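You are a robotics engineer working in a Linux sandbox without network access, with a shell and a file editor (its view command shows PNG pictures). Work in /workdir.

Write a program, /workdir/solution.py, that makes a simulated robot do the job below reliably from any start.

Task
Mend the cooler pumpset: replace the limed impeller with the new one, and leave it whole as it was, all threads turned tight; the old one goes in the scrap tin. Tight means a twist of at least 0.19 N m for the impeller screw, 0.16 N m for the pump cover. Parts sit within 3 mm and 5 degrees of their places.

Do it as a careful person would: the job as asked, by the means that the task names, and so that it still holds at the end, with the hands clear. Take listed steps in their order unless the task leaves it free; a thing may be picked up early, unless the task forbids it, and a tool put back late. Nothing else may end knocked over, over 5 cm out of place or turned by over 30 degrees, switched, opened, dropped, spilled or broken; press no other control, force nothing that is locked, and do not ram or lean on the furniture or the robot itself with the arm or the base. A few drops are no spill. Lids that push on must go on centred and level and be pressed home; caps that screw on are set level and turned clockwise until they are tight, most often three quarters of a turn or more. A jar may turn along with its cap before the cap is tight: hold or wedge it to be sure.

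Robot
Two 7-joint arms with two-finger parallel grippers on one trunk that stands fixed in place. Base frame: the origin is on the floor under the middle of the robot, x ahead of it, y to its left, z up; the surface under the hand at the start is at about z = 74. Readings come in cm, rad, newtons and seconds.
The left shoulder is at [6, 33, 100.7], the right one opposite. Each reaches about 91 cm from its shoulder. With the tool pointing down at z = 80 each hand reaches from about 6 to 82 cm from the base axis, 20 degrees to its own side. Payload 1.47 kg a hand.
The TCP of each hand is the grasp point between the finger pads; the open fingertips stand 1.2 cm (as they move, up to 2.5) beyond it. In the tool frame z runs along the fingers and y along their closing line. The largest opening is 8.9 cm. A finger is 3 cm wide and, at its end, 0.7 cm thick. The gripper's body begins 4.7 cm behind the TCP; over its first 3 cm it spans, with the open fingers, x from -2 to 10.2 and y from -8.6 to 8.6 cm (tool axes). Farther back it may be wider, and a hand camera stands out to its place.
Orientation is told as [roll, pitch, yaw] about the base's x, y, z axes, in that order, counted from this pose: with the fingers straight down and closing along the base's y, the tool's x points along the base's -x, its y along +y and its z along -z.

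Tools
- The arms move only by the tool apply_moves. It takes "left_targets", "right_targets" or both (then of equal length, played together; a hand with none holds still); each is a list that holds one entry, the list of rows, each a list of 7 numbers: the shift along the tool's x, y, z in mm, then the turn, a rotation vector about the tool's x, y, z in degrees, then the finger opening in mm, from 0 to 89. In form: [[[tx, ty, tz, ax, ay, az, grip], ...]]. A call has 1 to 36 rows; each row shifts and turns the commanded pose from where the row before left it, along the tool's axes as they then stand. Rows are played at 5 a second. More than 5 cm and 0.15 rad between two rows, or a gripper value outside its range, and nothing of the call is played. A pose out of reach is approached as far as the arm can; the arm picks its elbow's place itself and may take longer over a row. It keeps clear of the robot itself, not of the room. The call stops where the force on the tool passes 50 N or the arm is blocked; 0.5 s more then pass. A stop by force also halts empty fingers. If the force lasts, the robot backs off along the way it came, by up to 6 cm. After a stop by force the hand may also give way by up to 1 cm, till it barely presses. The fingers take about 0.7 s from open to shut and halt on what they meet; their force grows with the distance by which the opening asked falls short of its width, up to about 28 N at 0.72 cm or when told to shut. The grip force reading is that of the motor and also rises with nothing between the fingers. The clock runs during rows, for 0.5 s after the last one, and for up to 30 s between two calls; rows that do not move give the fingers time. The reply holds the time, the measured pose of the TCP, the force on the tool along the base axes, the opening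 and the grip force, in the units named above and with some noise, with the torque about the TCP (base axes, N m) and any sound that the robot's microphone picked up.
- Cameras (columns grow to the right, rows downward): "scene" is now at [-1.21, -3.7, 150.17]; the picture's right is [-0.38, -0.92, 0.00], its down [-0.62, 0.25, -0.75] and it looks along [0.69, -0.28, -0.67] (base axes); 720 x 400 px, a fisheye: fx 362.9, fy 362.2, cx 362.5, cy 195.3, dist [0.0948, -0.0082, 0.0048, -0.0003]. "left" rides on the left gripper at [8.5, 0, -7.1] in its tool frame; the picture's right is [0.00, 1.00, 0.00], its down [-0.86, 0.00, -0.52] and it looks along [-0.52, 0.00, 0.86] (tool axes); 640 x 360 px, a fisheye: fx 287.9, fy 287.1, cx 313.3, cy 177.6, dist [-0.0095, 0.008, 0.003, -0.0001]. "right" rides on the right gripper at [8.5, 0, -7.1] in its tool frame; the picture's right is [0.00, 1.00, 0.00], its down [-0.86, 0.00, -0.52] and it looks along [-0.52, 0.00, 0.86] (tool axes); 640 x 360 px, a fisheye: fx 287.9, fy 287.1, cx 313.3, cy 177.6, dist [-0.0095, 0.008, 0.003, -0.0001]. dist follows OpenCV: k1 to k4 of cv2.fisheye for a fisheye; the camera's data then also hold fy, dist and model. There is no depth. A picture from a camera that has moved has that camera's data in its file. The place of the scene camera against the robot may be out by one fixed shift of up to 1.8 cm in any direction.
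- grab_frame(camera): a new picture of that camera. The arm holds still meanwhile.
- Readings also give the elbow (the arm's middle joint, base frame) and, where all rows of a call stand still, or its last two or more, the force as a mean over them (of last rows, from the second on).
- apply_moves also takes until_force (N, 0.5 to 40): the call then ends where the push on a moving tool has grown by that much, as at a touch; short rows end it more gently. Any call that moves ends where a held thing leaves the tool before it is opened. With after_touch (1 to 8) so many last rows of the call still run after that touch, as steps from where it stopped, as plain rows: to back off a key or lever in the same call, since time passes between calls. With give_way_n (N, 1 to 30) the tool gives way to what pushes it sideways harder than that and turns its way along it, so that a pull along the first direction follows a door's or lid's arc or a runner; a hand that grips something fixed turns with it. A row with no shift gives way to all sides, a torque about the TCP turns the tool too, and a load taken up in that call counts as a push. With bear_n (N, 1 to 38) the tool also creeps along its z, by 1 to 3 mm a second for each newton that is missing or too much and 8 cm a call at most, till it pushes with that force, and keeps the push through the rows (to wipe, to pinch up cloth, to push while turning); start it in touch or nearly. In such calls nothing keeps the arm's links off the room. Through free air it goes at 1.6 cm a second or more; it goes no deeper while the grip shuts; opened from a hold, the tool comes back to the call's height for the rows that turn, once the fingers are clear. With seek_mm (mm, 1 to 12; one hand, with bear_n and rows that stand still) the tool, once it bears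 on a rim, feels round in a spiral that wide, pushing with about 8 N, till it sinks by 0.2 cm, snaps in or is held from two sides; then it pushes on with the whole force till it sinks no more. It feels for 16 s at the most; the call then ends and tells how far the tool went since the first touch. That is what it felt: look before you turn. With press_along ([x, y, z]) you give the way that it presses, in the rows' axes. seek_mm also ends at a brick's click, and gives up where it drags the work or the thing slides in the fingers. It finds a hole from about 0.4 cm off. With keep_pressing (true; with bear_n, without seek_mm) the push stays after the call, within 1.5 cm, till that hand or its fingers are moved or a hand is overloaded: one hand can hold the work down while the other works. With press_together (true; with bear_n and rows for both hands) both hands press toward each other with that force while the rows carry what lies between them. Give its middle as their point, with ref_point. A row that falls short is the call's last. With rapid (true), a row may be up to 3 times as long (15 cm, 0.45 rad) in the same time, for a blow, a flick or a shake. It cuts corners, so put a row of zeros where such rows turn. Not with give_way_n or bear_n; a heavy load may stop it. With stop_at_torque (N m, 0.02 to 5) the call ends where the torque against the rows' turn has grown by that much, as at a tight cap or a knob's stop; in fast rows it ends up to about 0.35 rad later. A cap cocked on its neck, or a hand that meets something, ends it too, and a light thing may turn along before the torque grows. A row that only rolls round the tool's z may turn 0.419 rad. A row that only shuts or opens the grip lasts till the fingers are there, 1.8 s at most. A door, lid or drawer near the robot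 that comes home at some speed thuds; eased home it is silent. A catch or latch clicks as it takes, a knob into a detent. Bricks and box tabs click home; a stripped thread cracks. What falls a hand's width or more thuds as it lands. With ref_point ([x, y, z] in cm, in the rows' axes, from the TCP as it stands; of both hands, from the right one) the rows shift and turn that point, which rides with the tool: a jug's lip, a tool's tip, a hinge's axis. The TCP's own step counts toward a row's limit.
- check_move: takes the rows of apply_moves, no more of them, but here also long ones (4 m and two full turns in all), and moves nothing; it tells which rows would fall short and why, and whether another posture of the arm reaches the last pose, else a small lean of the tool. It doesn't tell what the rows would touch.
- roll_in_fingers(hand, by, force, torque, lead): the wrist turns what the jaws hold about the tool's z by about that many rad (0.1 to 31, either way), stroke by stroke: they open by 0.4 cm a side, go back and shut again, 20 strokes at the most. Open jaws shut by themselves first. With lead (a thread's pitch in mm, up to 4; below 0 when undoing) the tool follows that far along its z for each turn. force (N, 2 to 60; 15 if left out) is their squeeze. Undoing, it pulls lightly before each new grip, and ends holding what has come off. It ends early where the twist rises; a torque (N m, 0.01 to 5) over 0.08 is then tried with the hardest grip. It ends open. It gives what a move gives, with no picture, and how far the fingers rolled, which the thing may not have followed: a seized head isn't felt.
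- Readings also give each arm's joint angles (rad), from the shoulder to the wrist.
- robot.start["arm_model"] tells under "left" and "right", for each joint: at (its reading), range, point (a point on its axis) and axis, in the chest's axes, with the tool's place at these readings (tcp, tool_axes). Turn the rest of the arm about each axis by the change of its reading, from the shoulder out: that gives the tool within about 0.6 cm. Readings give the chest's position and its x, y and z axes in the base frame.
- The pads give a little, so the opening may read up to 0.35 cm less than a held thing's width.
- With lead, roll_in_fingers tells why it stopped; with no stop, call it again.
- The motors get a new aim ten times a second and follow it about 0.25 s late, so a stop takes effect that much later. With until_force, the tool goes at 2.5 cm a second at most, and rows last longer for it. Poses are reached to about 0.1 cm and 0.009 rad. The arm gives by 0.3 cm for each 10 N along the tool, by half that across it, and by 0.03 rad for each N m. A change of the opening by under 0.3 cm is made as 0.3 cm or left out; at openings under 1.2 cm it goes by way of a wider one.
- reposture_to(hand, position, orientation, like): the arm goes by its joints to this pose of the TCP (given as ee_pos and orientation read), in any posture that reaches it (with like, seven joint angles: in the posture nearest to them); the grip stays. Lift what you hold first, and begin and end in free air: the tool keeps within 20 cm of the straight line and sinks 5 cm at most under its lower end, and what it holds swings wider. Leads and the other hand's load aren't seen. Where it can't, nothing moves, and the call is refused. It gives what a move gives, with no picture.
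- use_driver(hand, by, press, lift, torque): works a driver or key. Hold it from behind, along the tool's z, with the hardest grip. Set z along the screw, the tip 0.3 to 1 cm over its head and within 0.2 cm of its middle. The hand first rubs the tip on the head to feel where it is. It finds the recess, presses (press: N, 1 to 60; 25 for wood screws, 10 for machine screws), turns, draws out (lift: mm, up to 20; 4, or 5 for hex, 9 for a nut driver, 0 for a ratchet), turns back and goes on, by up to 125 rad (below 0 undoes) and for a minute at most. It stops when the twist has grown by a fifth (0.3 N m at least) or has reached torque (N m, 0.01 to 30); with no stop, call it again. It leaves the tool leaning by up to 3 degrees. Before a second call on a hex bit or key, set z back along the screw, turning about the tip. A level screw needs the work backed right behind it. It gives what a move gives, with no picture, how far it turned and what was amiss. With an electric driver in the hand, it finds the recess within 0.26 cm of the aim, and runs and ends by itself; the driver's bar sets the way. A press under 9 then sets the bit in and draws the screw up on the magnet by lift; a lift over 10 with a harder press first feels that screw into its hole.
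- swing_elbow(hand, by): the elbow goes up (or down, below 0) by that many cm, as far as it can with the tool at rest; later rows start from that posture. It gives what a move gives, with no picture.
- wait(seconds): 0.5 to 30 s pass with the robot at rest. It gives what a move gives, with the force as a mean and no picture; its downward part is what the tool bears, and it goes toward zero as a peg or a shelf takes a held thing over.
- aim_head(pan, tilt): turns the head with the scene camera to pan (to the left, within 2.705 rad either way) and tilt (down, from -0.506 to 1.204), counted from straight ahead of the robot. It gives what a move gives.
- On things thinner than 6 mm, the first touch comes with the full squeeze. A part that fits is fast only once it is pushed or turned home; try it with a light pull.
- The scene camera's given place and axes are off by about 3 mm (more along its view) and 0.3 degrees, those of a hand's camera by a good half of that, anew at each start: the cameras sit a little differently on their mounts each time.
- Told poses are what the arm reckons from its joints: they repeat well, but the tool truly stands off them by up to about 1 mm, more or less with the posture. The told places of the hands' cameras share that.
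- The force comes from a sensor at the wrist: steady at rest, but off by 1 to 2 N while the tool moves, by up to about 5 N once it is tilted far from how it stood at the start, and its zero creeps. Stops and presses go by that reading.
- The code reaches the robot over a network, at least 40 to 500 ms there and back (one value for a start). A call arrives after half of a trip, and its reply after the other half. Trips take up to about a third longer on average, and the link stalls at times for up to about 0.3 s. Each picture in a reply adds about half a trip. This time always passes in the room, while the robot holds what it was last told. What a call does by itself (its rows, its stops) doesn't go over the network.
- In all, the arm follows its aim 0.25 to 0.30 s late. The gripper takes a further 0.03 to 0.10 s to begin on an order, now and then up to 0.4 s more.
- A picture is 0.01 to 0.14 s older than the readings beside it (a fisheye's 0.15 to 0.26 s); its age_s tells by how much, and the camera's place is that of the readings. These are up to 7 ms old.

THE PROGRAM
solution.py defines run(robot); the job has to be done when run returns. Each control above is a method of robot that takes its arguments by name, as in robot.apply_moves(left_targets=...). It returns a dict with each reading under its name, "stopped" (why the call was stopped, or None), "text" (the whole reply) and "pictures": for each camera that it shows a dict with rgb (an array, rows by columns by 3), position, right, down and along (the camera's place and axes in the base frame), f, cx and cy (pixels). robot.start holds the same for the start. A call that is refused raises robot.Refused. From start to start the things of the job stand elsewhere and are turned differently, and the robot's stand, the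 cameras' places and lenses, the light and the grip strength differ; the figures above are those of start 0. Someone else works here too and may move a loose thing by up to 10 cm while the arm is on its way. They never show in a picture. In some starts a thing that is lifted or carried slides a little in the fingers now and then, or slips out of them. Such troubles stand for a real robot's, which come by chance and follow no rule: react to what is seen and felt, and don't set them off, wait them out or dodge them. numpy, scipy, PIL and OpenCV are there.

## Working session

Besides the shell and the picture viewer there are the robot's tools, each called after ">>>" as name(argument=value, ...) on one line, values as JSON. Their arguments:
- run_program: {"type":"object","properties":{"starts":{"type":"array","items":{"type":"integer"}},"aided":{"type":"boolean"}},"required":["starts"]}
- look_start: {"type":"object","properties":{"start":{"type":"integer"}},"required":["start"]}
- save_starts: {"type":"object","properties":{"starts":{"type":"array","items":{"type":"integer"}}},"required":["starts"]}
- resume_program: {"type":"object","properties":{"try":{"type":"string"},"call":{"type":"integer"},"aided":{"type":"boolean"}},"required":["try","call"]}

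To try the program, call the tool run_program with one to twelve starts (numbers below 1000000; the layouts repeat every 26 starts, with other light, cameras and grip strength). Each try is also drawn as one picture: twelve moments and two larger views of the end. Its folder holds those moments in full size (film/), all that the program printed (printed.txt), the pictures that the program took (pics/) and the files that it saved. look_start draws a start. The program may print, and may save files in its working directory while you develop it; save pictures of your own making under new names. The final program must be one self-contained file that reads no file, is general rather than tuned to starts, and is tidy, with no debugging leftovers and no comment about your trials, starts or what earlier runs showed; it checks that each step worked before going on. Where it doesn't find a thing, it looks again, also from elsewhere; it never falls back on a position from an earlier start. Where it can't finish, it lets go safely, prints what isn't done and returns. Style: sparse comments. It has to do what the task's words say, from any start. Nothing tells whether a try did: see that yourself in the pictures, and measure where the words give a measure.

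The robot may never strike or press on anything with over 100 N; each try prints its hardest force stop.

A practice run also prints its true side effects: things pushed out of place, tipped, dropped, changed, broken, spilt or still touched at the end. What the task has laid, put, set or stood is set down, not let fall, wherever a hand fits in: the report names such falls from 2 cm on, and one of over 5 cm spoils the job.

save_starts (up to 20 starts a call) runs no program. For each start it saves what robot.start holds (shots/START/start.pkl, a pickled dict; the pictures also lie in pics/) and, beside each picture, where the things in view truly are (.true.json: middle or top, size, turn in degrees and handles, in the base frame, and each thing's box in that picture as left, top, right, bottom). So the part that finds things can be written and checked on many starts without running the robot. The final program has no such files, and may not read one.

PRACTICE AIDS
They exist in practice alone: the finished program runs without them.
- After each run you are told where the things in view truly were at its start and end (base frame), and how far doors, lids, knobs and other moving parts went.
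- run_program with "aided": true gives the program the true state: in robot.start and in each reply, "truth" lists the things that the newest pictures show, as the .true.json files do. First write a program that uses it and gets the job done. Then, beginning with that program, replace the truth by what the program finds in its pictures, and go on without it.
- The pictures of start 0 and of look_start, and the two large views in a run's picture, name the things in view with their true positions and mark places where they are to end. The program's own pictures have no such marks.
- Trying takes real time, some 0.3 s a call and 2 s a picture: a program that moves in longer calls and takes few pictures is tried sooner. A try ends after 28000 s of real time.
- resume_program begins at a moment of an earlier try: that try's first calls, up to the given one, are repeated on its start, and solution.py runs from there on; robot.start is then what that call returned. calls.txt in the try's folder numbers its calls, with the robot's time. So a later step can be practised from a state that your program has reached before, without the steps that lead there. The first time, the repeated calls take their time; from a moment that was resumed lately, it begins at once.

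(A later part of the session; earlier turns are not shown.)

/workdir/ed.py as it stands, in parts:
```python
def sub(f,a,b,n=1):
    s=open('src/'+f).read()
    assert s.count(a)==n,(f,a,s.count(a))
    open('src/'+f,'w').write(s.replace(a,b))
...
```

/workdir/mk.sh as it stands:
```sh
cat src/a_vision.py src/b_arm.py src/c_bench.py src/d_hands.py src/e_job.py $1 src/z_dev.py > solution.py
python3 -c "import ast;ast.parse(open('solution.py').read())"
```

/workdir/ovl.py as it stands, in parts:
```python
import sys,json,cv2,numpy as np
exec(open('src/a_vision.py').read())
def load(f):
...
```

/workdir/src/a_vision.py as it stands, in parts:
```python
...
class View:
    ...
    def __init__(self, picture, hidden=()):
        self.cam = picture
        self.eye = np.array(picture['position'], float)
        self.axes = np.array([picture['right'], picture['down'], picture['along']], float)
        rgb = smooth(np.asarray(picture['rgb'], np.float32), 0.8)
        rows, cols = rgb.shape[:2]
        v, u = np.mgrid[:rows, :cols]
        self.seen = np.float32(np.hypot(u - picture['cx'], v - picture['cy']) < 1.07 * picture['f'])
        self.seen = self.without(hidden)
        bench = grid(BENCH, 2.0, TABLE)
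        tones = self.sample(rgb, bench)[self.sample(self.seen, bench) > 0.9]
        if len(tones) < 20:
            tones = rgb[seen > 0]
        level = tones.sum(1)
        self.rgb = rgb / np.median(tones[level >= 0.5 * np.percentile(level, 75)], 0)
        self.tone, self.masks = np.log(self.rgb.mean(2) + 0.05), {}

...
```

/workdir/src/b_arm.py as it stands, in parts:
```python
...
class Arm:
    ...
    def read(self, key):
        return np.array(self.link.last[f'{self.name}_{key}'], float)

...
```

```bash
cd /workdir; cat src/e_job.py src/z_dev.py src/t_loop.py
```

```text
class Job(Handling):
    """The steps of the repair. Each may leave a part in the hand, and each can be begun again after trouble."""

    def over_seat(self, part, height=0.0, below_top_yaw=0.0):
        yaw = self.worker.yaws(self.pump)[1] - below_top_yaw
        return Pose(self.seat(part) + (part.grip + height) * UP, yaw)

    def hover(self, part, below_top_yaw):
        self.worker.opening = part.width + 1.6
        self.travel(self.worker, self.over_seat(part, part.height - part.grip + 4.4, below_top_yaw))

    def feel_top(self, part):
        """How far the part stands proud of its seat, felt with the shut fingertips."""
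        arm = self.worker
        pose = Pose(self.seat(part) + (part.height + 2.44) * UP, arm.aim.yaw)
        arm.go(pose.raised(1.0), None, 0.0, step=2.0)
        proud = arm.lower(pose, force=2.0, step=0.12, past=0.8, short=part.rest + 0.2)
        arm.go(pose.raised(proud + 0.6))
        log('top', part.name, proud)
        if not -0.35 < proud < part.rest + 0.3:
            raise part.lose(self.seat(part) + part.middle * UP, f'the {part.name} does not sit on the pump')
        return proud

    def pinch(self, arm, pose):
        """Sets the fingertips down on the screw's flange and shuts them on its low head."""
        gap = arm.lower(pose, force=2.0, step=0.08, past=0.35, short=0.3)
        if arm.go(arm.aim.raised(-0.05), 0.0, empty=True):
            arm.go(0.0)
        return gap

    def regrip(self, part, height, below_top_yaw):
        """Takes a new hold of a part on the pump; returns how high it stands."""
        arm, pose = self.worker, self.over_seat(part, height, below_top_yaw)
        if part is self.screw:
            lifted = replace(arm.aim, p=pose.p + 0.3 * UP)
            arm.go(1.35, lifted, replace(lifted, yaw=pose.yaw), None)
            height += self.pinch(arm, pose)
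            log('screw height', height)
            return height
        moves = [part.width + 1.2, replace(arm.aim, yaw=pose.yaw)]
        if arm.z > pose.p[2] + 0.6:
            arm.go(*moves)
            moves = []
            if arm.lower(pose, force=5.0, step=0.5) > 0.4:
                raise part.lose(self.seat(part) + part.middle * UP, f'the fingers met something above the {part.name}')
        self.shut(arm, part, *moves, pose, None)
        return height

    def stroke(self, part, angle, **options):
        """Turns the gripped part along its thread, clockwise if the angle is positive."""
        arm, start = self.worker, self.worker.aim
        goal = replace(start.raised(-part.thread * angle / 360), yaw=start.yaw - angle)
        stopped = arm.go(goal, empty=True, **options)
        return start.yaw - arm.pose.yaw, stopped

    def is_free(self, part):
        """Whether the gripped part follows a light pull."""
        arm = self.worker
        if not arm.holds(part.width):
            return False
        arm.go(arm.aim.raised(0.22), None, None, empty=True)
        if arm.read('force')[2] < -2.2 or not arm.holds(part.width):
            return False
        return not arm.go(arm.aim.raised(0.3), step=0.1, until_force=2.5) and arm.holds(part.width)

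    def unscrew(self, part):
        """Turns the part back with the fingers; returns whether it came free."""
        self.hover(part, 300)
        height = max(self.feel_top(part), 0)
        for count in range(12):
            height = self.regrip(part, height, 300)
            if count >= 3 and height < 0.15:
                break
            turned = -self.stroke(part, -300)[0] * self.worker.holds(part.width)
            height = min(height + turned / 360 * part.thread, part.rest)
            if height > 0.8 * part.rest and self.is_free(part):
                return True
        return False

    def lift_off(self, part, force):
        arm = self.worker
        self.hold(arm, part, arm.aim)
        clear = arm.within_reach(self.over_seat(part, part.entry + 0.2, arm.yaws(self.pump)[1] - arm.aim.yaw))
        if all(arm.go(clear, step=0.3, until_force=force) for _ in range(3)):
            part.state = 'fitted'
            raise Trouble(f'the {part.name} does not come off')
        self.put_away(arm)

    def insert(self, part):
        """Lowers the held part onto the pump, as far as it goes by itself."""
        arm, pose = self.worker, self.over_seat(part, part.rest)
        self.travel(arm, pose.raised(part.entry - part.rest + 1.5), step=3.0)
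        gap = arm.lower(pose, force=2.5, step=0.08 * part.entry, past=0.9)
        log('insert', part.name, gap)
        if gap > 0.25:
            arm.go(None, None, None, bear_n=5, seek_mm=4)
            gap = arm.z - pose.p[2]
            log('seek', gap)
        if gap > 0.3:
            raise part.lose(None, f'the {part.name} does not go into its place')
        part.state = 'fitted'

    def set_on(self, part):
        """Ends with the part resting on the pump and the fingers round it."""
        if part.state == 'fitted':
            self.hover(part, 0)
            self.regrip(part, part.rest, 0)
            return
        if self.plan_grip(self.worker, part, 90)[0] > 3.2:
            self.shift(part)
        self.take(self.worker, part)
        self.insert(part)

    def drive(self, angle, **options):
        """Works the screwdriver on the screw; returns whether it turned so far or, with a torque, came tight."""
        arm, part = self.right, self.driver
        self.take(arm, part)
        if arm.width > 3.27:
            self.flats += 90
            self.let_go(arm, self.holster)
            self.take(arm, part)
        self.holster = arm.aim.beyond(part.grip)
        arm.go(arm.within_reach(arm.aim.raised(part.entry + 0.7)), step=1.0)
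        recess = self.seat(self.screw) + (self.screw.height - 0.2) * UP
        for short in (0.0, 0.15, 0.0, 0.25):
            aim = recess - short * heading(arm.bearing(recess))
            pose = arm.within_reach(Pose(aim + part.grip * UP, arm.yaws(aim)[1]), 63.3)
            over = [pose.placing((part.grip + height) * UP, aim) for height in (3.4, 0.85)]
            self.travel(arm, over[0], step=3.0)
            early = arm.lower(over[1], force=3.0, step=0.4, short=0.15)
            if early > 1.0:
                raise Trouble('the screwdriver has slid in the fingers')
            arm.go(pose.placing((part.grip + 0.85 + (early + 0.6) * (early > 0.15)) * UP, aim), None, None)
            reply = self.link.call('use_driver', hand=arm.name, by=np.radians(angle), press=10, lift=4, **options)
            arm.resync()
            arm.check_load()
            why = reply['stopped'] or ''
            log('tip', arm.pose.beyond(part.grip) - self.seat(self.screw))
            if apart(arm.pose.beyond(part.grip), recess) < 0.45:
                if 'twist' in why or 'torque' in why if options else not why:
                    return True
        return False

    def survey(self):
        views = self.overview()
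        wanted = {self.strainer: TABLE + self.strainer.seat, self.driver: TABLE + 0.76, self.new: TABLE, self.tin: TABLE}
        for part, z in wanted.items():
            at, score = part.fit(views, BENCH, z)
            log('survey', part.name, at, score)
            if score > 0.3:
                part.at = at
        for part in wanted:
            if part.at is None:
                raise Trouble(f'the {part.name} is not to be seen')
        self.pump = self.strainer.at - self.strainer.seat * UP
        self.holster = self.driver.at
        self.worker = self.left if self.pump[1] > 2.0 else self.right

    def locate_pump(self):
        arm, part = self.worker, self.strainer
        part.at, arm.opening = self.seat(part), part.width + 2.6
        self.travel(arm, self.over_seat(part, 3.5, 90))
        self.sight(arm, part)
        self.pump = part.at - part.seat * UP
        self.pump[2] += self.feel_top(part)
        for _ in range(3):
            pose = self.over_seat(part, 0, 90)
            arm.go(part.width + 2.0, replace(arm.aim, yaw=pose.yaw))
            if arm.lower(pose, force=5.0, step=0.5) > 0.4:
                raise Trouble('the fingers met something above the strainer')
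            self.pump[:2] = self.centre(arm, part, pose).p[:2]
            log('pump', self.pump)
            if apart(self.pump, pose.p) < 0.2:
                break

    def remove_strainer(self):
        if self.strainer.state == 'fitted':
            if apart(self.worker.aim.p, self.pump) > 0.5 or self.worker.opening == 0:
                self.hover(self.strainer, 0)
            self.regrip(self.strainer, 0, 0)
            self.lift_off(self.strainer, 40)

    def remove_cover(self):
        if self.cover.state == 'fitted':
            if not self.unscrew(self.cover):
                raise Trouble('the cover does not come undone')
            self.lift_off(self.cover, 10)

    def loosen_screw(self):
        if not self.drive(-140):
            raise Trouble('the screwdriver does not turn the screw')

    def remove_impeller(self):
        """The screw is undone with the fingers, and then rides off loose in the impeller's bore."""
        arm, part = self.worker, self.old
        if part.state != 'fitted':
            return
        self.record()
        if self.screw.state == 'lost':
            self.hover(part, 0)
        elif self.unscrew(self.screw):
            arm.lower(replace(self.over_seat(self.screw, self.screw.rest), yaw=arm.aim.yaw), force=2.0, step=0.08, past=0.1)
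        else:
            arm.release()
            self.loosen_screw()
            raise Trouble('the screw was still too tight for the fingers')
        self.regrip(part, 0, 0)
        self.screw.state, self.screw.at = 'riding', None
        self.lift_off(part, 10)

    def fit_impeller(self):
        self.set_on(self.new)
        self.worker.release()
        if self.feel_top(self.new) > 0.15:
            raise self.new.lose(self.seat(self.new), 'the new impeller stands proud')

    def pick_screw(self):
        arm, part = self.worker, self.screw
        if self.plan_grip(arm, self.old, 90)[0] > 3.2:
            self.shift(self.old)
        for _ in range(4):
            pose, stood = self.plan_grip(arm, self.old, 90)[1], self.old.at
            if pose is None:
                raise Trouble('the screw is out of reach')
            arm.opening = 2.2
            self.travel(arm, pose.raised(6.0))
            if self.sight(arm, self.old):
                break
        if apart(stood, self.old.at) < 0.3:
            self.old.at = stood
        pose = replace(pose, p=self.hole(part) + part.grip * UP)
        arm.go(pose.raised(1.5), step=2.0)
        arm.lower(pose.raised(0.08), force=3.0, step=0.3)
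        pose.yaw += 90
        arm.go(0.9, 2.2, replace(arm.aim, yaw=pose.yaw), 0.9, 1.35, pose.raised(0.25), None)
        self.pinch(arm, pose)
        if arm.width < 0.3:
            raise part.lose(part.at, 'the screw is no longer in the limed impeller')
        if not arm.holds(part.width):
            raise Trouble('the fingers missed the screw')
        self.hold(arm, part, pose)

    def fit_screw(self):
        arm, part = self.worker, self.screw
        if part.state == 'lost':
            self.old.at = self.old.fit(self.look_round(self.old.at + UP), around(self.old.at, 12.0), TABLE)[0]
            self.retrieve(part)
        if part.state == 'fitted':
            self.hover(part, 0)
            height = self.regrip(part, max(self.feel_top(part), 0), 0)
        else:
            self.pick_screw()
            try:
                arm.go(arm.aim.raised(1.8), step=0.5)
                self.insert(part)
            except Trouble:
                # A screw that slips over a bore is felt for there first.
                for state, place in (('riding', self.old.at), ('fitted', self.pump)):
                    if not arm.load and apart(part.at, place) < 4.0:
                        part.state = state
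                raise
            arm.go(arm.aim.raised(-0.05))
            arm.load, height = None, part.rest
        for _ in range(10):
            turned, stopped = self.stroke(part, 300, stop_at_torque=0.08)
            height = max(height - part.thread * turned / 360, 0)
            if stopped and height < 0.1:
                break
            height = self.regrip(part, height, 0)
        arm.release()
        if self.feel_top(part) > 0.15:
            raise Trouble('the screw has not run in')

    def tighten_screw(self):
        if not self.drive(720, torque=0.38):
            raise Trouble('the screw did not come tight')

    def fit_cover(self):
        part = self.cover
        self.set_on(part)
        done = 0.0
        for _ in range(8):
            angle, pace = (217, 23.5) if done < 600 else (140, 4.0)
            turned, tight = self.stroke(part, angle, roll=pace, stop_at_torque=0.28)
            done += turned
            if tight:
                break
            self.regrip(part, max(part.rest - part.thread * done / 360, 0), 0)
        log('cover', done)
        self.worker.release()
        if self.feel_top(part) > 0.12 or not tight:
            self.remove_cover()
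            raise Trouble('the cover did not run down tight')

    def fit_strainer(self):
        arm, part = self.worker, self.strainer
        self.set_on(part)
        arm.go(arm.aim.raised(-3.4), step=0.15, until_force=36)
        arm.resync()
        if self.is_free(part):
            raise Trouble('the strainer has not snapped on')
        arm.release()
        if self.feel_top(part) > 0.12:
            raise Trouble('the strainer stands proud')

    def scrap_old(self):
        part = self.old
        arm = min(self.arms, key=lambda one: apart(one.shoulder, self.tin.at))
        if self.plan_grip(arm, part, 0)[0] > 3.2 and apart(part.at, self.tin.at) > 7:
            self.shift(part)
        self.take(arm, part, centred=False)
        for _ in range(4):
            self.travel(arm, self.plan_put(arm, self.tin.at).raised(9.0), step=3.0)
            if self.sight(arm, self.tin):
                break
        self.put(arm, self.tin.at + 0.4 * UP)
        self.travel(arm, Pose(part.at + 13 * UP, arm.aim.yaw))
        self.sight(arm, self.tin)
        self.sight(arm, part)
        if apart(part.at, self.tin.at) > 4.0:
            raise Trouble('the limed impeller is not in the tin')

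    def stand_back(self):
        self.empty_hands()
        for arm in self.arms:
            self.park(arm)


def run(robot):
    job = Job(robot)
    steps = [job.survey, job.locate_pump, job.remove_strainer, job.remove_cover, job.loosen_screw,
             job.remove_impeller, job.fit_impeller, job.fit_screw, job.tighten_screw, job.fit_cover,
             job.fit_strainer, job.scrap_old, job.stand_back]
    failures = 0
    while steps and failures < 10:
        try:
            job.clear_up()
            log('STEP', steps[0].__name__)
            steps[0]()
            steps, failures = steps[1:], 0
            job.left.mishaps, job.right.mishaps = [], []
        except Trouble as trouble:
            print(f'Trouble: {trouble}.')
            log('TROUBLE', trouble)
            failures += 1
    if steps:
        print('Not done:', ', '.join(step.__name__.replace('_', ' ') for step in steps))
        if job.holster is not None:
            with suppress(Trouble):
                job.stand_back()


# ---------------- development wrapper ----------------
import traceback
_f = open('log.txt', 'w')
_print = print
def _p(*a):
    _print(*a, file=_f, flush=True)
np.set_printoptions(precision=2, suppress=True)
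_state = {'n': 0, 'clock': 0, 'seen': {}}

def log(*a):
    _p('   >>', *[round(v, 2) if isinstance(v, float) else v for v in a])

class _Spy:
    def __init__(s, robot):
        s.r = robot; s.start = robot.start; s.Refused = robot.Refused; s.rel = {}; s.last = robot.start; s.h = 'right'
    def __getattr__(s, name):
        f = getattr(s.r, name)
        def g(**kw):
            rep = f(**kw)
            _state['n'] += 1
            h = kw.get('hand') or ('left' if 'left_targets' in kw else 'right' if 'right_targets' in kw else s.h)
            s.h = h
            opts = {k: (round(float(v), 2) if isinstance(v, float) else v) for k, v in kw.items() if not k.endswith('_targets') and k not in ('hand', 'position', 'orientation', 'like')}
            if 'left_ee_pos' in rep:
                s.last = rep
                n = len(kw.get(h + '_targets', [[]])[0])
                ex = [l for l in rep['text'].split('\n') if l and not l.startswith(('left_', 'right_', 'chest', 'head', 'clock', 'stopped: stopped in', 'stopped in', 'left joints allow', 'right joints allow'))]
                st = (rep['stopped'] or '').replace('the force on the tool changed by as much as was asked', 'TOUCH').split('; the commanded')[0]
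                _p(_state['n'], 't%.1f' % rep['clock'], h[0].upper(), name if name != 'apply_moves' else 'r%d' % n, opts or '', rep[h + '_ee_pos'],
                      np.round(np.degrees(rep[h + '_orientation']), 1), 'F', rep[h + '_force'], 'Tz', rep[h + '_torque'][2], 'w', rep[h + '_grip_width'], 'J', ' '.join('%.1f' % v for v in rep[h + '_joint angles']), st, *ex)
            else:
                _p(_state['n'], name, opts)
            p = np.array(s.last[h + '_ee_pos']); R = Rotation.from_euler('xyz', s.last[h + '_orientation']).as_matrix() * [-1, 1, -1]
            for t in rep.get('truth', []) or []:
                if 'centre' not in t: continue
                c = np.array(t['centre']); key = (tuple(t['centre']), t.get('tilt'))
                if _state['seen'].get(t['name']) != key:
                    _state['seen'][t['name']] = key
                    rel = (c - p) @ R
                    _p('        T', t['name'], t['centre'], 'tilt', t.get('tilt'), 'yaw', t['yaw'], ('rel %s' % rel) if np.linalg.norm(rel) < 8 else '')
            return rep
        return g

_run = run
def run(robot):
    try:
        _run(_Spy(robot))
    except Exception:
        _p(traceback.format_exc())
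        print(traceback.format_exc().splitlines()[-1])
        for c in ('left', 'right', 'scene'): robot.grab_frame(camera=c)


_go = Arm.go
_plan = {'armed': None}

def go(self, *moves, **options):
    load = self.load
    if load and len(moves) > 5 and not options.get('empty') and _plan['armed'] is load.part:
        _plan['armed'] = None
        poses = [m for m in moves if m is not None]
        k = int(_plan['rng'].uniform(0.2, 0.95) * len(poses))
        _go(self, *poses[:k + 1], **options)
        log('DROP', load.part.name, self.pose.p)
        _go(self, min(self.width + 2.5, 8.9), poses[min(k + 1, len(poses) - 1)], None, None, **options)
        raise load.part.lose(np.append(self.pose.p[:2], TABLE + 2), 'dropped on purpose')
    return _go(self, *moves, **options)

Arm.go = go

class Late(Exception): pass

def run(robot):
    rng = _plan['rng'] = np.random.default_rng(int(abs(robot.start['left_ee_pos'][0] * 1000 + robot.start['right_ee_pos'][2] * 37000)))
    job = Job(robot)
    call = job.link.call
    def timed(name, **kw):
        if job.link.last['clock'] > 1350: raise Late
        return call(name, **kw)
    job.link.call = timed
    def do(step):
        for _ in range(7):
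            try:
                job.clear_up()
                log('STEP', step.__name__)
                step()
                job.left.mishaps, job.right.mishaps = [], []
                return
            except Trouble as t:
                log('TROUBLE', t)
        raise Late
    def carry(part, back=False):
        done = []
        def step():
            if done: return
            arm = job.right if part is job.driver else job.worker
            if job.plan_grip(arm, part, 90)[0] > 3.2 and part is not job.driver: job.shift(part)
            job.take(arm, part)
            if part is job.driver: arm.go(arm.within_reach(arm.aim.raised(part.entry + 0.7)), step=1.0)
            done.append(1)
            goal = Pose(job.pump + (19.5 + part.grip + 1.5) * UP, arm.yaws(job.pump)[1])
            if not back: _plan['armed'] = part
            job.travel(arm, goal, step=3.0)
            _plan['armed'] = part
            job.put_away(arm)
        step.__name__ = 'carry ' + part.name
        return step
    def screw_trip():
        done = []
        def step():
            part = job.screw
            if part.state == 'lost':
                job.old.at = job.old.fit(job.look_round(job.old.at + UP), around(job.old.at, 12.0), TABLE)[0]
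                job.retrieve(part)
            if done: return
            job.pick_screw()
            done.append(1)
            job.worker.go(job.worker.aim.raised(1.8), step=0.5)
            _plan['armed'] = part
            job.travel(job.worker, replace(job.over_seat(part, 2.9), p=job.over_seat(part, 2.9).p + 2.5 * heading(rng.uniform(0, 360))), step=3.0)
        step.__name__ = 'screw trip'
        return step
    try:
        for step in (job.survey, job.locate_pump, job.remove_strainer, job.remove_cover): do(step)
        log('PUMP', job.pump)
        if MODE(job, rng):
            while True:
                part = rng.choice([job.driver] * 6 + [job.cover, job.cover, job.new, job.strainer])
                do(carry(part, part is job.driver and rng.random() < 0.3))
                do(job.remove_strainer); do(job.remove_cover)
        do(job.loosen_screw)
        if rng.random() < 0.6: _plan['armed'] = job.old
        do(job.remove_impeller)
        do(job.fit_impeller)
        while True: do(screw_trip())
    except Late:
        log('END')

def MODE(job, rng):
    return int(round(job.pump[1] / 5)) % 2 != 0
```

```bash
cd /workdir; python3 - <<'E'
from ed import *
sub('src/a_vision.py','tones = rgb[seen > 0]','tones = rgb[self.seen > 0]')
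E
python3 -m pyflakes solution.py 2>/dev/null | head; cat ed.py; cat ev.py; cat mock3.py; cat mock.py
```

```text
def sub(f,a,b,n=1):
    s=open('src/'+f).read()
    assert s.count(a)==n,(f,a,s.count(a))
    open('src/'+f,'w').write(s.replace(a,b))
def span(f,a,b,new):
    s=open('src/'+f).read()
    i=s.index(a); j=s.index(b,i) if b else len(s)
    open('src/'+f,'w').write(s[:i]+new+s[j:])
import sys,re
# events of a run: python3 ev.py 022_start290 [from-text] [max]
L=open(f'runs/{sys.argv[1]}/log.txt').read().split('\n'); n=0; out=[]; T={}
names={'strainer':'pump strainer','cover':'pump cover','limed':'limed impeller','new':'new impeller','screw':'impeller screw','screwdriver':'stubby screwdriver'}
on=len(sys.argv)<3 or sys.argv[2]=='-'; last=None
for l in L:
    if not on and sys.argv[2] in l: on=True
    m=re.match(r'(\d+) ',l)
    if m: n=int(m[1])
    m=re.match(r'\s+T (.*?) (\[.*?\]) tilt (\S+)',l)
    if m: T[m[1]]=m[2].replace(',','')+'t'+m[3]
    if not on: continue
    if 'passed its limit' in l or 'left the tool' in l: out.append(f'{n}:'+('FORCE' if 'limit' in l else 'LEFT'))
    m=re.match(r'\s+>> (\w+) (.*)',l)
    if not m: continue
    k,r=m[1],re.sub(r'\s+',' ',m[2]).replace('[ ','[').replace(' ]',']')
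    r=re.sub(r'(\.\d)\d+',r'\1',r) if k!='find' else r
    if k in('STEP','DROP','GONE','TROUBLE','hole'): s=f'{k} {r[:70]}'
    elif k=='find':
        w=r.split()[0]; v=re.findall(r'\[.*?\]|None',r); ax=v[2]
        import numpy as np
        t='' if ax=='None' else 't%d'%np.degrees(np.arccos(float(ax[1:-1].split()[2])))
        s='find%s %s%s s%s (T%s)'%('O' if v[0]=='None' else '',re.sub(r'(\.\d)\d+',r'\1',v[1]),t,r.split()[-1],T.get(names[w]))
    elif k=='across':
        s='across '+re.sub(r'Pose\(p=array\((.*?)\), yaw=np.float64\((.*?)\), tilt=array\((.*?)\)\)',r'y\2 tl\3',r.split(' ',2 if 'impeller' in r else 1)[-1]).replace(',','')
    elif k=='put': s='put '+r.split('[')[1]
    else: continue
    if s!=last: out.append(f'{n}:{s}')
    last=s
print('\n'.join(out[:int(sys.argv[3]) if len(sys.argv)>3 else 999]))
# shove/grip planners on parts lying against things
import sys,time
names=sys.argv[1].split(','); N=int(sys.argv[2]); sys.argv=sys.argv[:1]
exec(open('mock.py').read().split("for s in ([int")[0])
rng=np.random.default_rng(2)
TILTS={'screw':(61,61,180),'cover':(90,125,180,0),'strainer':(90,0),'driver':(80,),'old':(110,0)}
for name in names:
  for k in range(N):
    s=int(rng.integers(26))
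    d=pickle.load(open(f'shots/{s}/start.pkl','rb')); T={}
    for c in ['scene','left','right']:
        for t in json.load(open(f'shots/{s}/pics/000_{c}.true.json'))['things']: T[t['name']]=t
    c=np.array(T['pump strainer']['centre'])
    TR={'strainer':c,'new impeller':T['new impeller']['centre'],'screwdriver':c+[4,-27,0],'scrap tin':T['kpump scrap']['top']}
    M=Mock(d); job=Job(M); job.survey(); part=getattr(job,name); tilt=rng.choice(TILTS[name])
    for q in (job.strainer,job.cover): q.at=job.free_spot([job.worker],alone=True); q.state='laid'
    if name=='screw': job.old.at=job.free_spot(job.arms); job.old.state='laid'; job.new.state='fitted'
    part.state,part.at='lost',job.pump+50
    onboard=name in('screw','old') and rng.random()<0.3
    while True:
        p=job.pump+[rng.uniform(-14,14),rng.uniform(-34 if name=='driver' else -16,16),1.8*onboard]
        axis=np.sin(np.radians(tilt))*heading(rng.uniform(0,360))+np.cos(np.radians(tilt))*UP
        foot=p+part.sink(axis[2])*UP-part.middle*axis*[1,1,0]
        body=part.hull(foot,axis); body=np.vstack([body,(body+body.mean(0))/2,body.mean(0)])
        cl=job.clearance(body+0.3*UP*onboard*0,part) if not onboard else job.clearance(body+[0,0,1.5],part)
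        if 0<cl.min()<(0.5 if not onboard else 9) and abs(job.ground(p,p[2]+1)-p[2])<.1: break
    out=[]; t0=time.time()
    for r in range(5):
        part.at=foot+part.middle*axis
        if axis[2]>0.99 and name!='screw':
            cost=min(job.plan_grip(a,Part(**{**{f:getattr(part,f) for f in ('name','outline','looks','middle','width','grip')},'at':foot}),0)[0] for a in job.arms)*2
        else: cost=min((g[0] for g in job.grips_across(part,foot,axis)),default=99)
        if cost<=16: out.append('GRIP %.0f'%cost); break
        c2,arm,pose,stroke=min(job.shoves(part,foot,axis),key=lambda w:w[0],default=[None]*4)
        if arm is None: out.append('STUCK(%.0f)'%cost); break
        foot=foot+stroke-unit(stroke); arm.mishaps.append(pose)
        if name=='screw': axis=np.sin(np.radians(61))*-unit(stroke)+np.cos(np.radians(61))*UP
        mid=foot+part.middle*axis; foot[2]=job.ground(mid,mid[2])+part.sink(axis[2])
        out.append('shove%s %.0f %s t%d'%(arm.name[0],c2,stroke[:2].round(),np.linalg.norm(pose.tilt)))
    print(s,name,tilt,(p-job.pump).round(1),'ax',axis[:2].round(1),' | '.join(out),'%.0fs'%(time.time()-t0),flush=True)
import pickle,json,sys,io,contextlib
src=''.join(open('src/'+f).read() for f in ['a_vision.py','b_arm.py','c_bench.py','d_hands.py','e_job.py'])
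exec(src)
VERB=len(sys.argv)>1
def log(*a):
    if VERB: print('  >>',*a)
np.set_printoptions(precision=2,suppress=True)
class Refused(Exception): pass
class Mock:
    Refused=Refused
    def __init__(s,d):
        s.d=d; s.t=0; s.p={};s.R={};s.yaw={};s.w={}; s.worst=0; s.j7=0; s.n=0; s.pics=0
        for h in('left','right'):
            s.p[h]=np.array(d[h+'_ee_pos']); s.R[h]=Rotation.from_euler('xyz',d[h+'_orientation']).as_matrix()*[-1,1,-1]; s.yaw[h]=0; s.w[h]=8.88
        s.start=s.rep(); s.start['pictures']=d['pictures']; s.want=0
    def j(s,h):
        sd=1 if h=='left' else -1
        az=np.degrees(np.arctan2(s.p[h][1]-33*sd,s.p[h][0]-6))
        return np.radians(sd*(s.yaw[h]-az))-np.pi
    def rep(s):
        r={'stopped':None,'text':'','clock':s.t}
        for h in('left','right'):
            r[h+'_ee_pos']=list(s.p[h]); r[h+'_orientation']=list(Rotation.from_matrix(s.R[h]*[-1,1,-1]).as_euler('xyz')); r[h+'_grip_width']=s.w[h]
            r[h+'_joint angles']=[0,(np.hypot(s.p[h][0]-6,abs(s.p[h][1])-33)-47)/20,0,0,0,0,s.j(h)]; r[h+'_torque']=[0,0,0.4]; r[h+'_force']=[0,0,0]
        return r
    def apply_moves(s,**kw):
        s.n+=1
        for h in('left','right'):
            if h+'_targets' not in kw: continue
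            rows=kw[h+'_targets'][0]; assert 1<=len(rows)<=36
            for r in rows:
                a=np.radians(r[3:6]); lim=0.419 if np.hypot(*a[:2])<1e-6 and np.linalg.norm(r[:3])<3 else 0.15
                assert np.linalg.norm(r[:3])<=50 and np.linalg.norm(a)<=lim and 0<=r[6]<=89,r
                s.p[h]=s.p[h]+s.R[h]@np.array(r[:3])/10; s.R[h]=s.R[h]@Rotation.from_rotvec(a).as_matrix()
                y=np.degrees(np.arctan2(-s.R[h][0,1],s.R[h][1,1])); s.yaw[h]=y+360*round((s.yaw[h]-y)/360)
                s.w[h]=r[6]/10 if r[6]>0 else 0.31
                arm=getattr(JOB,h); z=s.R[h][:,2]; b=arm.shoulder-(s.p[h]-24.7*z)
                s.worst=max(s.worst,np.linalg.norm(b-7.6*unit(b-z*(b@z)))); s.j7=max(s.j7,abs(s.j(h)))
            if VERB: print(h[0],len(rows),s.p[h],round(s.yaw[h]),'tilt %.1f'%np.degrees(np.arccos(-s.R[h][2,2].clip(-1,1))),round(s.w[h],2),{k:v for k,v in kw.items() if 'targets' not in k})
        s.t+=0.2*len(rows)+0.8
        r=s.rep()
        return r
    def reposture_to(s,hand,position,orientation,like):
        s.p[hand]=np.array(position); s.R[hand]=Rotation.from_euler('xyz',orientation).as_matrix()*[-1,1,-1]; y=np.degrees(orientation[2]); sd=1 if hand=='left' else -1; w=np.degrees(np.arctan2(position[1]-33*sd,position[0]-6))+sd*np.degrees(like[6]+np.pi); s.yaw[hand]=y+360*round((w-y)/360); s.t+=3; return s.rep()
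    def aim_head(s,**k): return s.rep()
    def grab_frame(s,camera): s.pics+=1; return {'pictures':s.d['pictures']}
    def use_driver(s,**k): s.t+=25; return dict(s.rep(),turned=k['by'],stopped='the twist has grown' if k['by']>0 else None)
Arm.holds=lambda s,w:True
Arm.check_load=lambda s:None
View.__init__=lambda *a:None
View.mask=lambda *a:None
View.sample=lambda s,m,p:-np.real(np.exp(1j*np.linspace(0,2*np.pi,72,endpoint=False))**4)[None]
def fit(self,views,area,z):
    if self.at is not None: return self.at.copy(),0.9
    return np.array([*TR[self.name][:2],z]),0.9
Part.fit=fit
Job.is_free=lambda s,p: p is not s.strainer
_ft=Job.feel_top
def ft(s,p):
    try: _ft(s,p)
    except Trouble: p.state='fitted'
    return 0.0
Job.feel_top=ft
Job.pinch=lambda s,a,p:(a.go(p,0.0),0.0)[1]
_st=Job.stroke
def st(s,p,a,**o):
    t,_=_st(s,p,a,**o); return t,(a==140 or p is s.screw)
Job.stroke=st
_fs=Job.free_spot
def fs(s,*a,**k):
    p=_fs(s,*a,**k); s.spots.append((int(p[0]),int(p[1]))); return p
Job.free_spot=fs
ji=Job.__init__
def init(self,r):
    global JOB; JOB=self; ji(self,r); self.spots=[]
Job.__init__=init
for s in ([int(sys.argv[1])] if VERB else range(26)):
    d=pickle.load(open(f'shots/{s}/start.pkl','rb'))
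    T={}
    for c in ['scene','left','right']:
        for t in json.load(open(f'shots/{s}/pics/000_{c}.true.json'))['things']: T[t['name']]=t
    c=np.array(T['pump strainer']['centre'])
    TR={'strainer':c,'new impeller':T['new impeller']['centre'],'screwdriver':c+[4,-27,0],'scrap tin':T['kpump scrap']['top']}
    M=Mock(d)
    try: run(M); e=''
    except Trouble as t: e=t
    print(s,np.int32(TR['new impeller'][:2]),JOB.spots,'t %.0f calls %d pics %d stretch %.2f j7 %.2f'%(M.t,M.n,M.pics,M.worst,M.j7),e)Traceback (most recent call last):
  File "<stdin>", line 2, in <module>
  File "/workdir/ed.py", line 2, in sub
    s=open('src/'+f).read()
      ~~~~^^^^^^^^^^
FileNotFoundError: [Errno 2] No such file or directory: 'src/src/a_vision.py'
```

```bash
cd /workdir; python3 - <<'E'
from ed import *
sub('a_vision.py','tones = rgb[seen > 0]','tones = rgb[self.seen > 0]')
s=open('ev.py').read()
s=s.replace("""w=r.split()[0]; v=re.findall(r'\\[.*?\\]|None',r); ax=v[2]""","""w=r.split()[0]; v=re.findall(r'\\[.*?\\]|None|changes',r); ax=v[2]""")
s=s.replace("""('O' if v[0]=='None' else '',""","""('O' if v[0]=='None' else 'C' if v[0]=='changes' else '',""")
s=s.replace("elif k=='across':\n        s='across '+","elif k in('across','shove'):\n        s=k+' '+")
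open('ev.py','w').write(s)
E
cp -r src src_025; sh mk.sh src/t_loop.py; python3 mock.py | head -5
```

```text
0 [ 43 -19] [(56, -22), (50, -8), (44, 2)] t 560 calls 176 pics 18 stretch 64.30 j7 2.62 
1 [ 47 -23] [(58, -28), (50, -10), (50, 2)] t 563 calls 179 pics 18 stretch 64.21 j7 2.62 
2 [ 51 -17] [(50, -6), (58, -28), (50, 8)] t 567 calls 179 pics 18 stretch 64.39 j7 2.88 
3 [ 52 -19] [(50, -8), (58, -30), (48, 6)] t 557 calls 176 pics 18 stretch 64.30 j7 2.88 
4 [51  1] [(56, 22), (48, 12), (52, -10)] t 562 calls 177 pics 18 stretch 64.30 j7 2.62 
```

>>> run_program(starts=[364,376,368,381,378,372,365,366,371,375,384,389], aided=true)

```text
start 364: the program ran to its end; ended at 250 s after 119 calls; force stops 0; side effects: none; picture: runs/026_start364/film.png
truly, at the start (base frame, cm): new impeller middle [43.8, -19.0, 75.4], turned -116.0 degrees; pump cover middle [65.0, -5.0, 90.6], turned -90.0 degrees; pump strainer middle [65.0, -5.0, 91.3], turned -90.0 degrees; kpump scrap top [58.9, 13.1, 74.4], turned -75.0 degrees; stubby screwdriver middle [69.0, -31.6, 79.5], turned 90.0 degrees; scrap tin middle [58.9, 13.1, 75.6], turned -75.0 degrees
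truly, at the end (base frame, cm): new impeller middle [65.1, -5.0, 93.2], turned -119.0 degrees; pump cover middle [50.0, -8.0, 75.9], turned 50.0 degrees; pump strainer middle [56.1, -22.1, 77.8], turned -144.0 degrees; limed impeller middle [65.0, -5.0, 90.3], turned -90.0 degrees; kpump scrap top [58.9, 13.1, 74.4], turned -75.0 degrees; scrap tin middle [58.9, 13.1, 75.6], turned -75.0 degrees; leaflet middle [96.0, 19.2, 87.3], turned -86.0 degrees; stubby screwdriver middle [69.0, -31.6, 79.5], turned 90.0 degrees

start 376: the program ran to its end; ended at 395 s after 151 calls; force stops 0; side effects: none; picture: runs/026_start376/film.png
truly, at the start (base frame, cm): new impeller middle [70.2, -17.4, 75.4], turned -94.0 degrees; pump cover middle [65.0, -5.0, 90.6], turned -90.0 degrees; pump strainer middle [65.0, -5.0, 91.3], turned -90.0 degrees; kpump scrap top [64.8, 19.2, 74.4], turned -70.0 degrees; scrap tin middle [64.8, 19.2, 75.6], turned -70.0 degrees
truly, at the end (base frame, cm): new impeller middle [70.2, -17.4, 75.4], turned -94.0 degrees; pump cover middle [50.1, -8.0, 75.9], turned 50.0 degrees; pump strainer middle [39.3, -18.9, 77.7], turned 60.0 degrees; limed impeller middle [65.0, -5.0, 90.3], turned -90.0 degrees; kpump scrap top [64.8, 19.2, 74.4], turned -70.0 degrees; leaflet middle [93.7, 26.6, 87.3], turned -80.0 degrees; scrap tin middle [64.8, 19.2, 75.6], turned -70.0 degrees; stubby screwdriver middle [69.4, -32.1, 79.5], turned -9.0 degrees

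start 368: the program ran to its end; ended at 232 s after 84 calls; force stops 0; side effects: none; picture: runs/026_start368/film.png
truly, at the start (base frame, cm): new impeller middle [51.9, 1.9, 75.4], turned 11.0 degrees; pump cover middle [65.0, 5.0, 90.6], turned -90.0 degrees; pump strainer middle [65.0, 5.0, 91.3], turned -90.0 degrees; kpump scrap top [67.1, 35.4, 74.4], turned -121.0 degrees
truly, at the end (base frame, cm): new impeller middle [51.9, 1.9, 75.4], turned 11.0 degrees; impeller screw middle [65.0, 5.0, 91.4], turned -90.0 degrees; pump cover middle [67.3, 20.7, 75.9], turned 61.0 degrees; pump strainer middle [56.1, 22.0, 77.8], turned -122.0 degrees; limed impeller middle [65.0, 5.0, 90.3], turned -90.0 degrees; kpump scrap top [67.1, 35.4, 74.4], turned -121.0 degrees; stubby screwdriver middle [72.7, -3.1, 75.6], turned -96.0 degrees; scrap tin middle [67.1, 35.4, 75.6], turned -121.0 degrees; leaflet middle [93.5, 27.4, 87.3], turned -75.0 degrees; oil can middle [101.0, -37.0, 83.3], turned 70.0 degrees

start 381: the program ran to its end; ended at 237 s after 106 calls; force stops 0; side effects: none; picture: runs/026_start381/film.png
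truly, at the start (base frame, cm): new impeller middle [57.2, -18.2, 75.4], turned -148.0 degrees; pump cover middle [70.0, -15.0, 90.6], turned -90.0 degrees; pump strainer middle [70.0, -15.0, 91.3], turned -90.0 degrees; kpump scrap top [73.9, 15.6, 74.4], turned -99.0 degrees
truly, at the end (base frame, cm): new impeller middle [57.2, -18.2, 75.4], turned -148.0 degrees; impeller screw middle [70.0, -15.0, 91.4], turned -90.0 degrees; pump cover middle [54.0, -7.9, 75.9], turned 57.0 degrees; pump strainer middle [58.1, -30.0, 77.8], turned -148.0 degrees; limed impeller middle [70.0, -15.0, 90.3], turned -90.0 degrees; kpump scrap top [73.9, 15.6, 74.4], turned -99.0 degrees; stubby screwdriver middle [81.2, -57.1, 75.6], turned -74.0 degrees; oil can middle [106.0, -57.0, 83.3], turned 70.0 degrees

start 378: the program ran to its end; ended at 923 s after 348 calls; force stops 1, the hardest at 56 N; side effects: none; picture: runs/026_start378/film.png
truly, at the start (base frame, cm): new impeller middle [56.0, -22.0, 75.4], turned 47.0 degrees; pump cover middle [65.0, -5.0, 90.6], turned -90.0 degrees; pump strainer middle [65.0, -5.0, 91.3], turned -90.0 degrees; kpump scrap top [57.9, 17.2, 74.4], turned -126.0 degrees
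truly, at the end (base frame, cm): new impeller middle [57.1, -22.5, 75.4], turned 49.0 degrees; impeller screw middle [65.0, -5.0, 91.4], turned -103.0 degrees; pump cover middle [56.1, -17.3, 75.9], turned -170.0 degrees; pump strainer middle [50.1, -8.1, 77.8], turned -130.0 degrees; limed impeller middle [65.0, -5.0, 90.3], turned -90.0 degrees; kpump scrap top [57.9, 17.2, 74.4], turned -126.0 degrees; stubby screwdriver middle [57.7, -43.6, 75.3], turned -108.0 degrees; oil can middle [101.0, -47.0, 83.3], turned 70.0 degrees

start 372: the program ran to its end; ended at 161 s after 65 calls; force stops 0; side effects: none; picture: runs/026_start372/film.png
truly, at the start (base frame, cm): new impeller middle [76.9, -12.1, 75.4], turned 62.0 degrees; pump cover middle [65.0, -5.0, 90.6], turned -90.0 degrees; pump strainer middle [65.0, -5.0, 91.3], turned -90.0 degrees; kpump scrap top [73.0, 18.1, 74.4], turned -83.0 degrees
truly, at the end (base frame, cm): new impeller middle [76.9, -12.1, 75.4], turned 62.0 degrees; impeller screw middle [65.0, -5.0, 91.4], turned -90.0 degrees; pump cover middle [50.1, -8.1, 75.9], turned 50.0 degrees; pump strainer middle [49.1, -21.0, 77.8], turned -147.0 degrees; limed impeller middle [65.0, -5.0, 90.3], turned -90.0 degrees; kpump scrap top [73.0, 18.1, 74.4], turned -83.0 degrees

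start 365: the program ran to its end; ended at 1353 s after 459 calls; force stops 0; side effects: none; picture: runs/026_start365/film.png
truly, at the start (base frame, cm): new impeller middle [47.8, -23.1, 75.4], turned 95.0 degrees; pump cover middle [65.0, -10.0, 90.6], turned -90.0 degrees; pump strainer middle [65.0, -10.0, 91.3], turned -90.0 degrees; kpump scrap top [60.7, 18.5, 74.4], turned -53.0 degrees
truly, at the end (base frame, cm): new impeller middle [65.0, -10.0, 90.3], turned 149.0 degrees; impeller screw middle [56.4, -4.5, 74.8], turned -5.0 degrees; pump cover middle [50.1, -10.0, 75.9], turned 52.0 degrees; pump strainer middle [56.0, -30.1, 77.8], turned -153.0 degrees; limed impeller middle [49.6, 1.9, 75.4], turned -108.0 degrees; kpump scrap top [60.7, 18.5, 74.4], turned -53.0 degrees; stubby screwdriver middle [69.4, -36.9, 79.5], turned 4.0 degrees; leaflet middle [93.1, 15.3, 87.3], turned -77.0 degrees; scrap tin middle [60.7, 18.5, 75.6], turned -53.0 degrees

start 366: the program ran to its end; ended at 1351 s after 420 calls; force stops 0; side effects: none; picture: runs/026_start366/film.png
truly, at the start (base frame, cm): new impeller middle [51.7, -17.9, 75.4], turned 44.0 degrees; pump cover middle [65.0, 0.0, 90.6], turned -90.0 degrees; pump strainer middle [65.0, 0.0, 91.3], turned -90.0 degrees; kpump scrap top [69.0, 30.1, 74.4], turned -95.0 degrees
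truly, at the end (base frame, cm): new impeller middle [65.0, 0.1, 90.3], turned 159.0 degrees; impeller screw middle [53.8, 20.6, 74.8], turned 26.0 degrees; pump cover middle [55.9, -30.0, 75.9], turned 20.0 degrees; pump strainer middle [50.0, -6.0, 77.8], turned -133.0 degrees; limed impeller middle [50.0, 7.8, 75.4], turned -121.0 degrees; kpump scrap top [69.0, 30.1, 74.4], turned -95.0 degrees; scrap tin middle [69.0, 30.1, 75.6], turned -95.0 degrees; stubby screwdriver middle [68.7, -27.0, 79.5], turned 179.0 degrees; leaflet middle [93.0, 30.2, 87.3], turned -83.0 degrees

start 371: the program ran to its end; ended at 953 s after 358 calls; force stops 0; side effects: none; picture: runs/026_start371/film.png
truly, at the start (base frame, cm): new impeller middle [59.7, -23.2, 75.4], turned -57.0 degrees; pump cover middle [65.0, -10.0, 90.6], turned -90.0 degrees; pump strainer middle [65.0, -10.0, 91.3], turned -90.0 degrees; kpump scrap top [65.3, 20.6, 74.4], turned -98.0 degrees
truly, at the end (base frame, cm): new impeller middle [65.0, -10.0, 90.3], turned 118.0 degrees; impeller screw middle [80.2, -13.0, 74.9], turned 179.0 degrees; pump cover middle [56.0, -34.1, 75.9], turned 23.0 degrees; pump strainer middle [50.1, -10.0, 77.8], turned -129.0 degrees; limed impeller middle [52.2, 4.0, 75.4], turned -119.0 degrees; kpump scrap top [65.3, 20.6, 74.4], turned -98.0 degrees; scrap tin middle [65.3, 20.6, 75.6], turned -98.0 degrees; leaflet middle [93.3, 14.4, 87.3], turned -106.0 degrees

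start 375: the program ran to its end; ended at 1353 s after 474 calls; force stops 0; side effects: none; picture: runs/026_start375/film.png
truly, at the start (base frame, cm): new impeller middle [49.2, -18.9, 75.4], turned 52.0 degrees; pump cover middle [65.0, -10.0, 90.6], turned -90.0 degrees; pump strainer middle [65.0, -10.0, 91.3], turned -90.0 degrees; kpump scrap top [63.5, 23.9, 74.4], turned -51.0 degrees
truly, at the end (base frame, cm): new impeller middle [65.0, -10.0, 90.3], turned 115.0 degrees; impeller screw middle [55.8, -1.2, 74.5], turned -49.0 degrees; pump cover middle [49.9, -8.0, 75.9], turned 55.0 degrees; pump strainer middle [55.9, -28.0, 77.8], turned -151.0 degrees; limed impeller middle [44.2, 1.7, 75.4], turned -113.0 degrees; kpump scrap top [63.5, 23.9, 74.4], turned -51.0 degrees; stubby screwdriver middle [69.4, -36.9, 79.5], turned -3.0 degrees; scrap tin middle [63.5, 23.9, 75.6], turned -51.0 degrees; leaflet middle [94.6, 8.3, 87.3], turned -91.0 degrees

start 384: the program ran to its end; ended at 963 s after 289 calls; force stops 2, the hardest at 54 N; side effects: kpump screw on the floor; picture: runs/026_start384/film.png
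truly, at the start (base frame, cm): new impeller middle [50.4, -6.8, 75.4], turned 108.0 degrees; pump cover middle [65.0, 0.0, 90.6], turned -90.0 degrees; pump strainer middle [65.0, 0.0, 91.3], turned -90.0 degrees; kpump scrap top [68.8, 22.3, 74.4], turned -85.0 degrees
truly, at the end (base frame, cm): new impeller middle [65.0, 0.0, 90.3], turned 153.0 degrees; pump cover middle [58.1, -31.9, 75.9], turned -29.0 degrees; pump strainer middle [57.9, -18.0, 77.8], turned -148.0 degrees; limed impeller middle [50.0, 14.3, 75.4], turned -70.0 degrees; kpump scrap top [68.8, 22.3, 74.4], turned -85.0 degrees; stubby screwdriver middle [69.0, -26.6, 79.5], turned 92.0 degrees; scrap tin middle [68.8, 22.3, 75.6], turned -85.0 degrees

start 389: the program ran to its end; ended at 1355 s after 454 calls; force stops 2, the hardest at 50 N; side effects: none; picture: runs/026_start389/film.png
truly, at the start (base frame, cm): new impeller middle [50.1, -6.8, 75.4], turned -2.0 degrees; pump cover middle [65.0, -10.0, 90.6], turned -90.0 degrees; pump strainer middle [65.0, -10.0, 91.3], turned -90.0 degrees; kpump scrap top [71.2, 12.4, 74.4], turned -100.0 degrees
truly, at the end (base frame, cm):
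```

```bash
cd /workdir; for s in 364 376 368 381 372; do echo "== $s"; python3 ev.py 026_start$s PUMP 40; tail -3 runs/026_start$s/log.txt | cut -c1-250; done
```

```text
== 364
43:STEP carry new impeller
50:DROP new impeller [65. -4.9 99.0]
51:TROUBLE dropped on purpose
57:find None s0.0 (T[65.1 -5.0 93.2]t0)
64:findO None s0.0 (T[65.1 -5.0 93.2]t0)
88:findO [69.9 -10.4 89.0]t18 s0.88 (T[65.1 -5.0 93.2]t0)
97:find None s0.0 (T[65.1 -5.0 93.2]t0)
104:findO [69.5 -1.8 88.7]t11 s0.87 (T[65.1 -5.0 93.2]t0)
109:TROUBLE a place is out of reach of the right arm
119 grab_frame {'camera': 'right'}
   >> TROUBLE a place is out of reach of the right arm
   >> END
== 376
43:STEP carry screwdriver
52:DROP screwdriver [68.6 -32.1 89.0]
53:TROUBLE dropped on purpose
59:find [68.5 -45.2 76.1]t92 s0.35 (T[72.5 -42.9 75.4]t78)
65:find [68.9 -45.4 74.9]t84 s0.36 (T[72.5 -42.9 75.4]t78)
65:across 85.0 5.6 y-140.5 tl[-3.1 3.8 -0.] 80.0 0.0
70:put 42. 8. 74.] -0.1
77:find [41.9 7.9 74.2]t78 s0.35 (T[40.6 12.1 75.4]t78)
77:across 78.4 0.3 y-66.5 tl[-13.7 -5.9 -0.] 63.4 0.0
81:LEFT
81:TROUBLE the screwdriver slipped out of the fingers
87:find [42.8 8.9 75.0]t85 s0.33 (T[41.0 12.9 75.4]t78)
93:find [42.7 8.9 74.2]t77 s0.36 (T[41.0 12.9 75.4]t78)
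93:across 78.1 0.3 y-61.5 tl[-13.1 -7.1 -0.] 63.1 0.0
102:hole screwdriver 0 4.5
107:hole screwdriver 0.6 4.5
113:hole screwdriver -0.6 2.6
114:STEP carry screwdriver
114:STEP remove_strainer
114:STEP remove_cover
114:STEP carry strainer
121:DROP strainer [61.6 -11.2 103.6]
122:TROUBLE dropped on purpose
128:find None s0.0 (T[39.3 -18.9 77.7]t142)
135:findO [85.6 10.9 82.3]t126 s0.38 (T[39.3 -18.9 77.7]t142)
141:TROUBLE a place is out of reach of the left arm
151 grab_frame {'camera': 'left'}
   >> TROUBLE a place is out of reach of the left arm
   >> END
== 368
43:STEP carry cover
50:DROP cover [66.5 20.8 84.9]
51:TROUBLE dropped on purpose
57:find [67.4 20.8 74.0]t0 s0.52 (T[67.3 20.7 75.9]t0)
57:STEP carry cover
57:STEP remove_strainer
57:STEP remove_cover
57:STEP carry screwdriver
66:LEFT
66:TROUBLE the screwdriver slipped out of the fingers
72:find [72.1 -7.2 74.1]t74 s0.34 (T[72.7 -3.1 75.6]t0)
74:TROUBLE a place is out of reach of the right arm
84 grab_frame {'camera': 'right'}
   >> TROUBLE a place is out of reach of the right arm
   >> END
== 381
47:STEP carry screwdriver
56:DROP screwdriver [73.9 -42.2 89.0]
57:TROUBLE dropped on purpose
63:find [73.6 -41.7 74.9]t0 s0.3 (T[73.6 -41.8 79.5]t83)
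69:find [73.6 -41.5 74.9]t0 s0.26 (T[73.6 -41.8 79.5]t83)
69:STEP carry screwdriver
69:STEP remove_strainer
69:STEP remove_cover
69:STEP carry screwdriver
77:DROP screwdriver [73.6 -39.3 89.0]
78:TROUBLE dropped on purpose
84:find None s0.0 (T[81.2 -57.1 75.6]t0)
91:findO [75.0 -59.3 79.4]t118 s0.31 (T[81.2 -57.1 75.6]t0)
96:TROUBLE a place is out of reach of the right arm
106 grab_frame {'camera': 'right'}
   >> TROUBLE a place is out of reach of the right arm
   >> END
== 372
43:STEP carry screwdriver
51:DROP screwdriver [64.9 -4.9 102.2]
52:TROUBLE dropped on purpose
58:find None s0.0 (T[93.0 -10.3 75.7]t38)
65:findO [81.2 -4.2 81.]t113 s0.33 (T[93.0 -10.3 75.7]t38)
65:TROUBLE a place is out of reach of the right arm
   >> TROUBLE a place is out of reach of the right arm
   >> TROUBLE a place is out of reach of the right arm
   >> END
```

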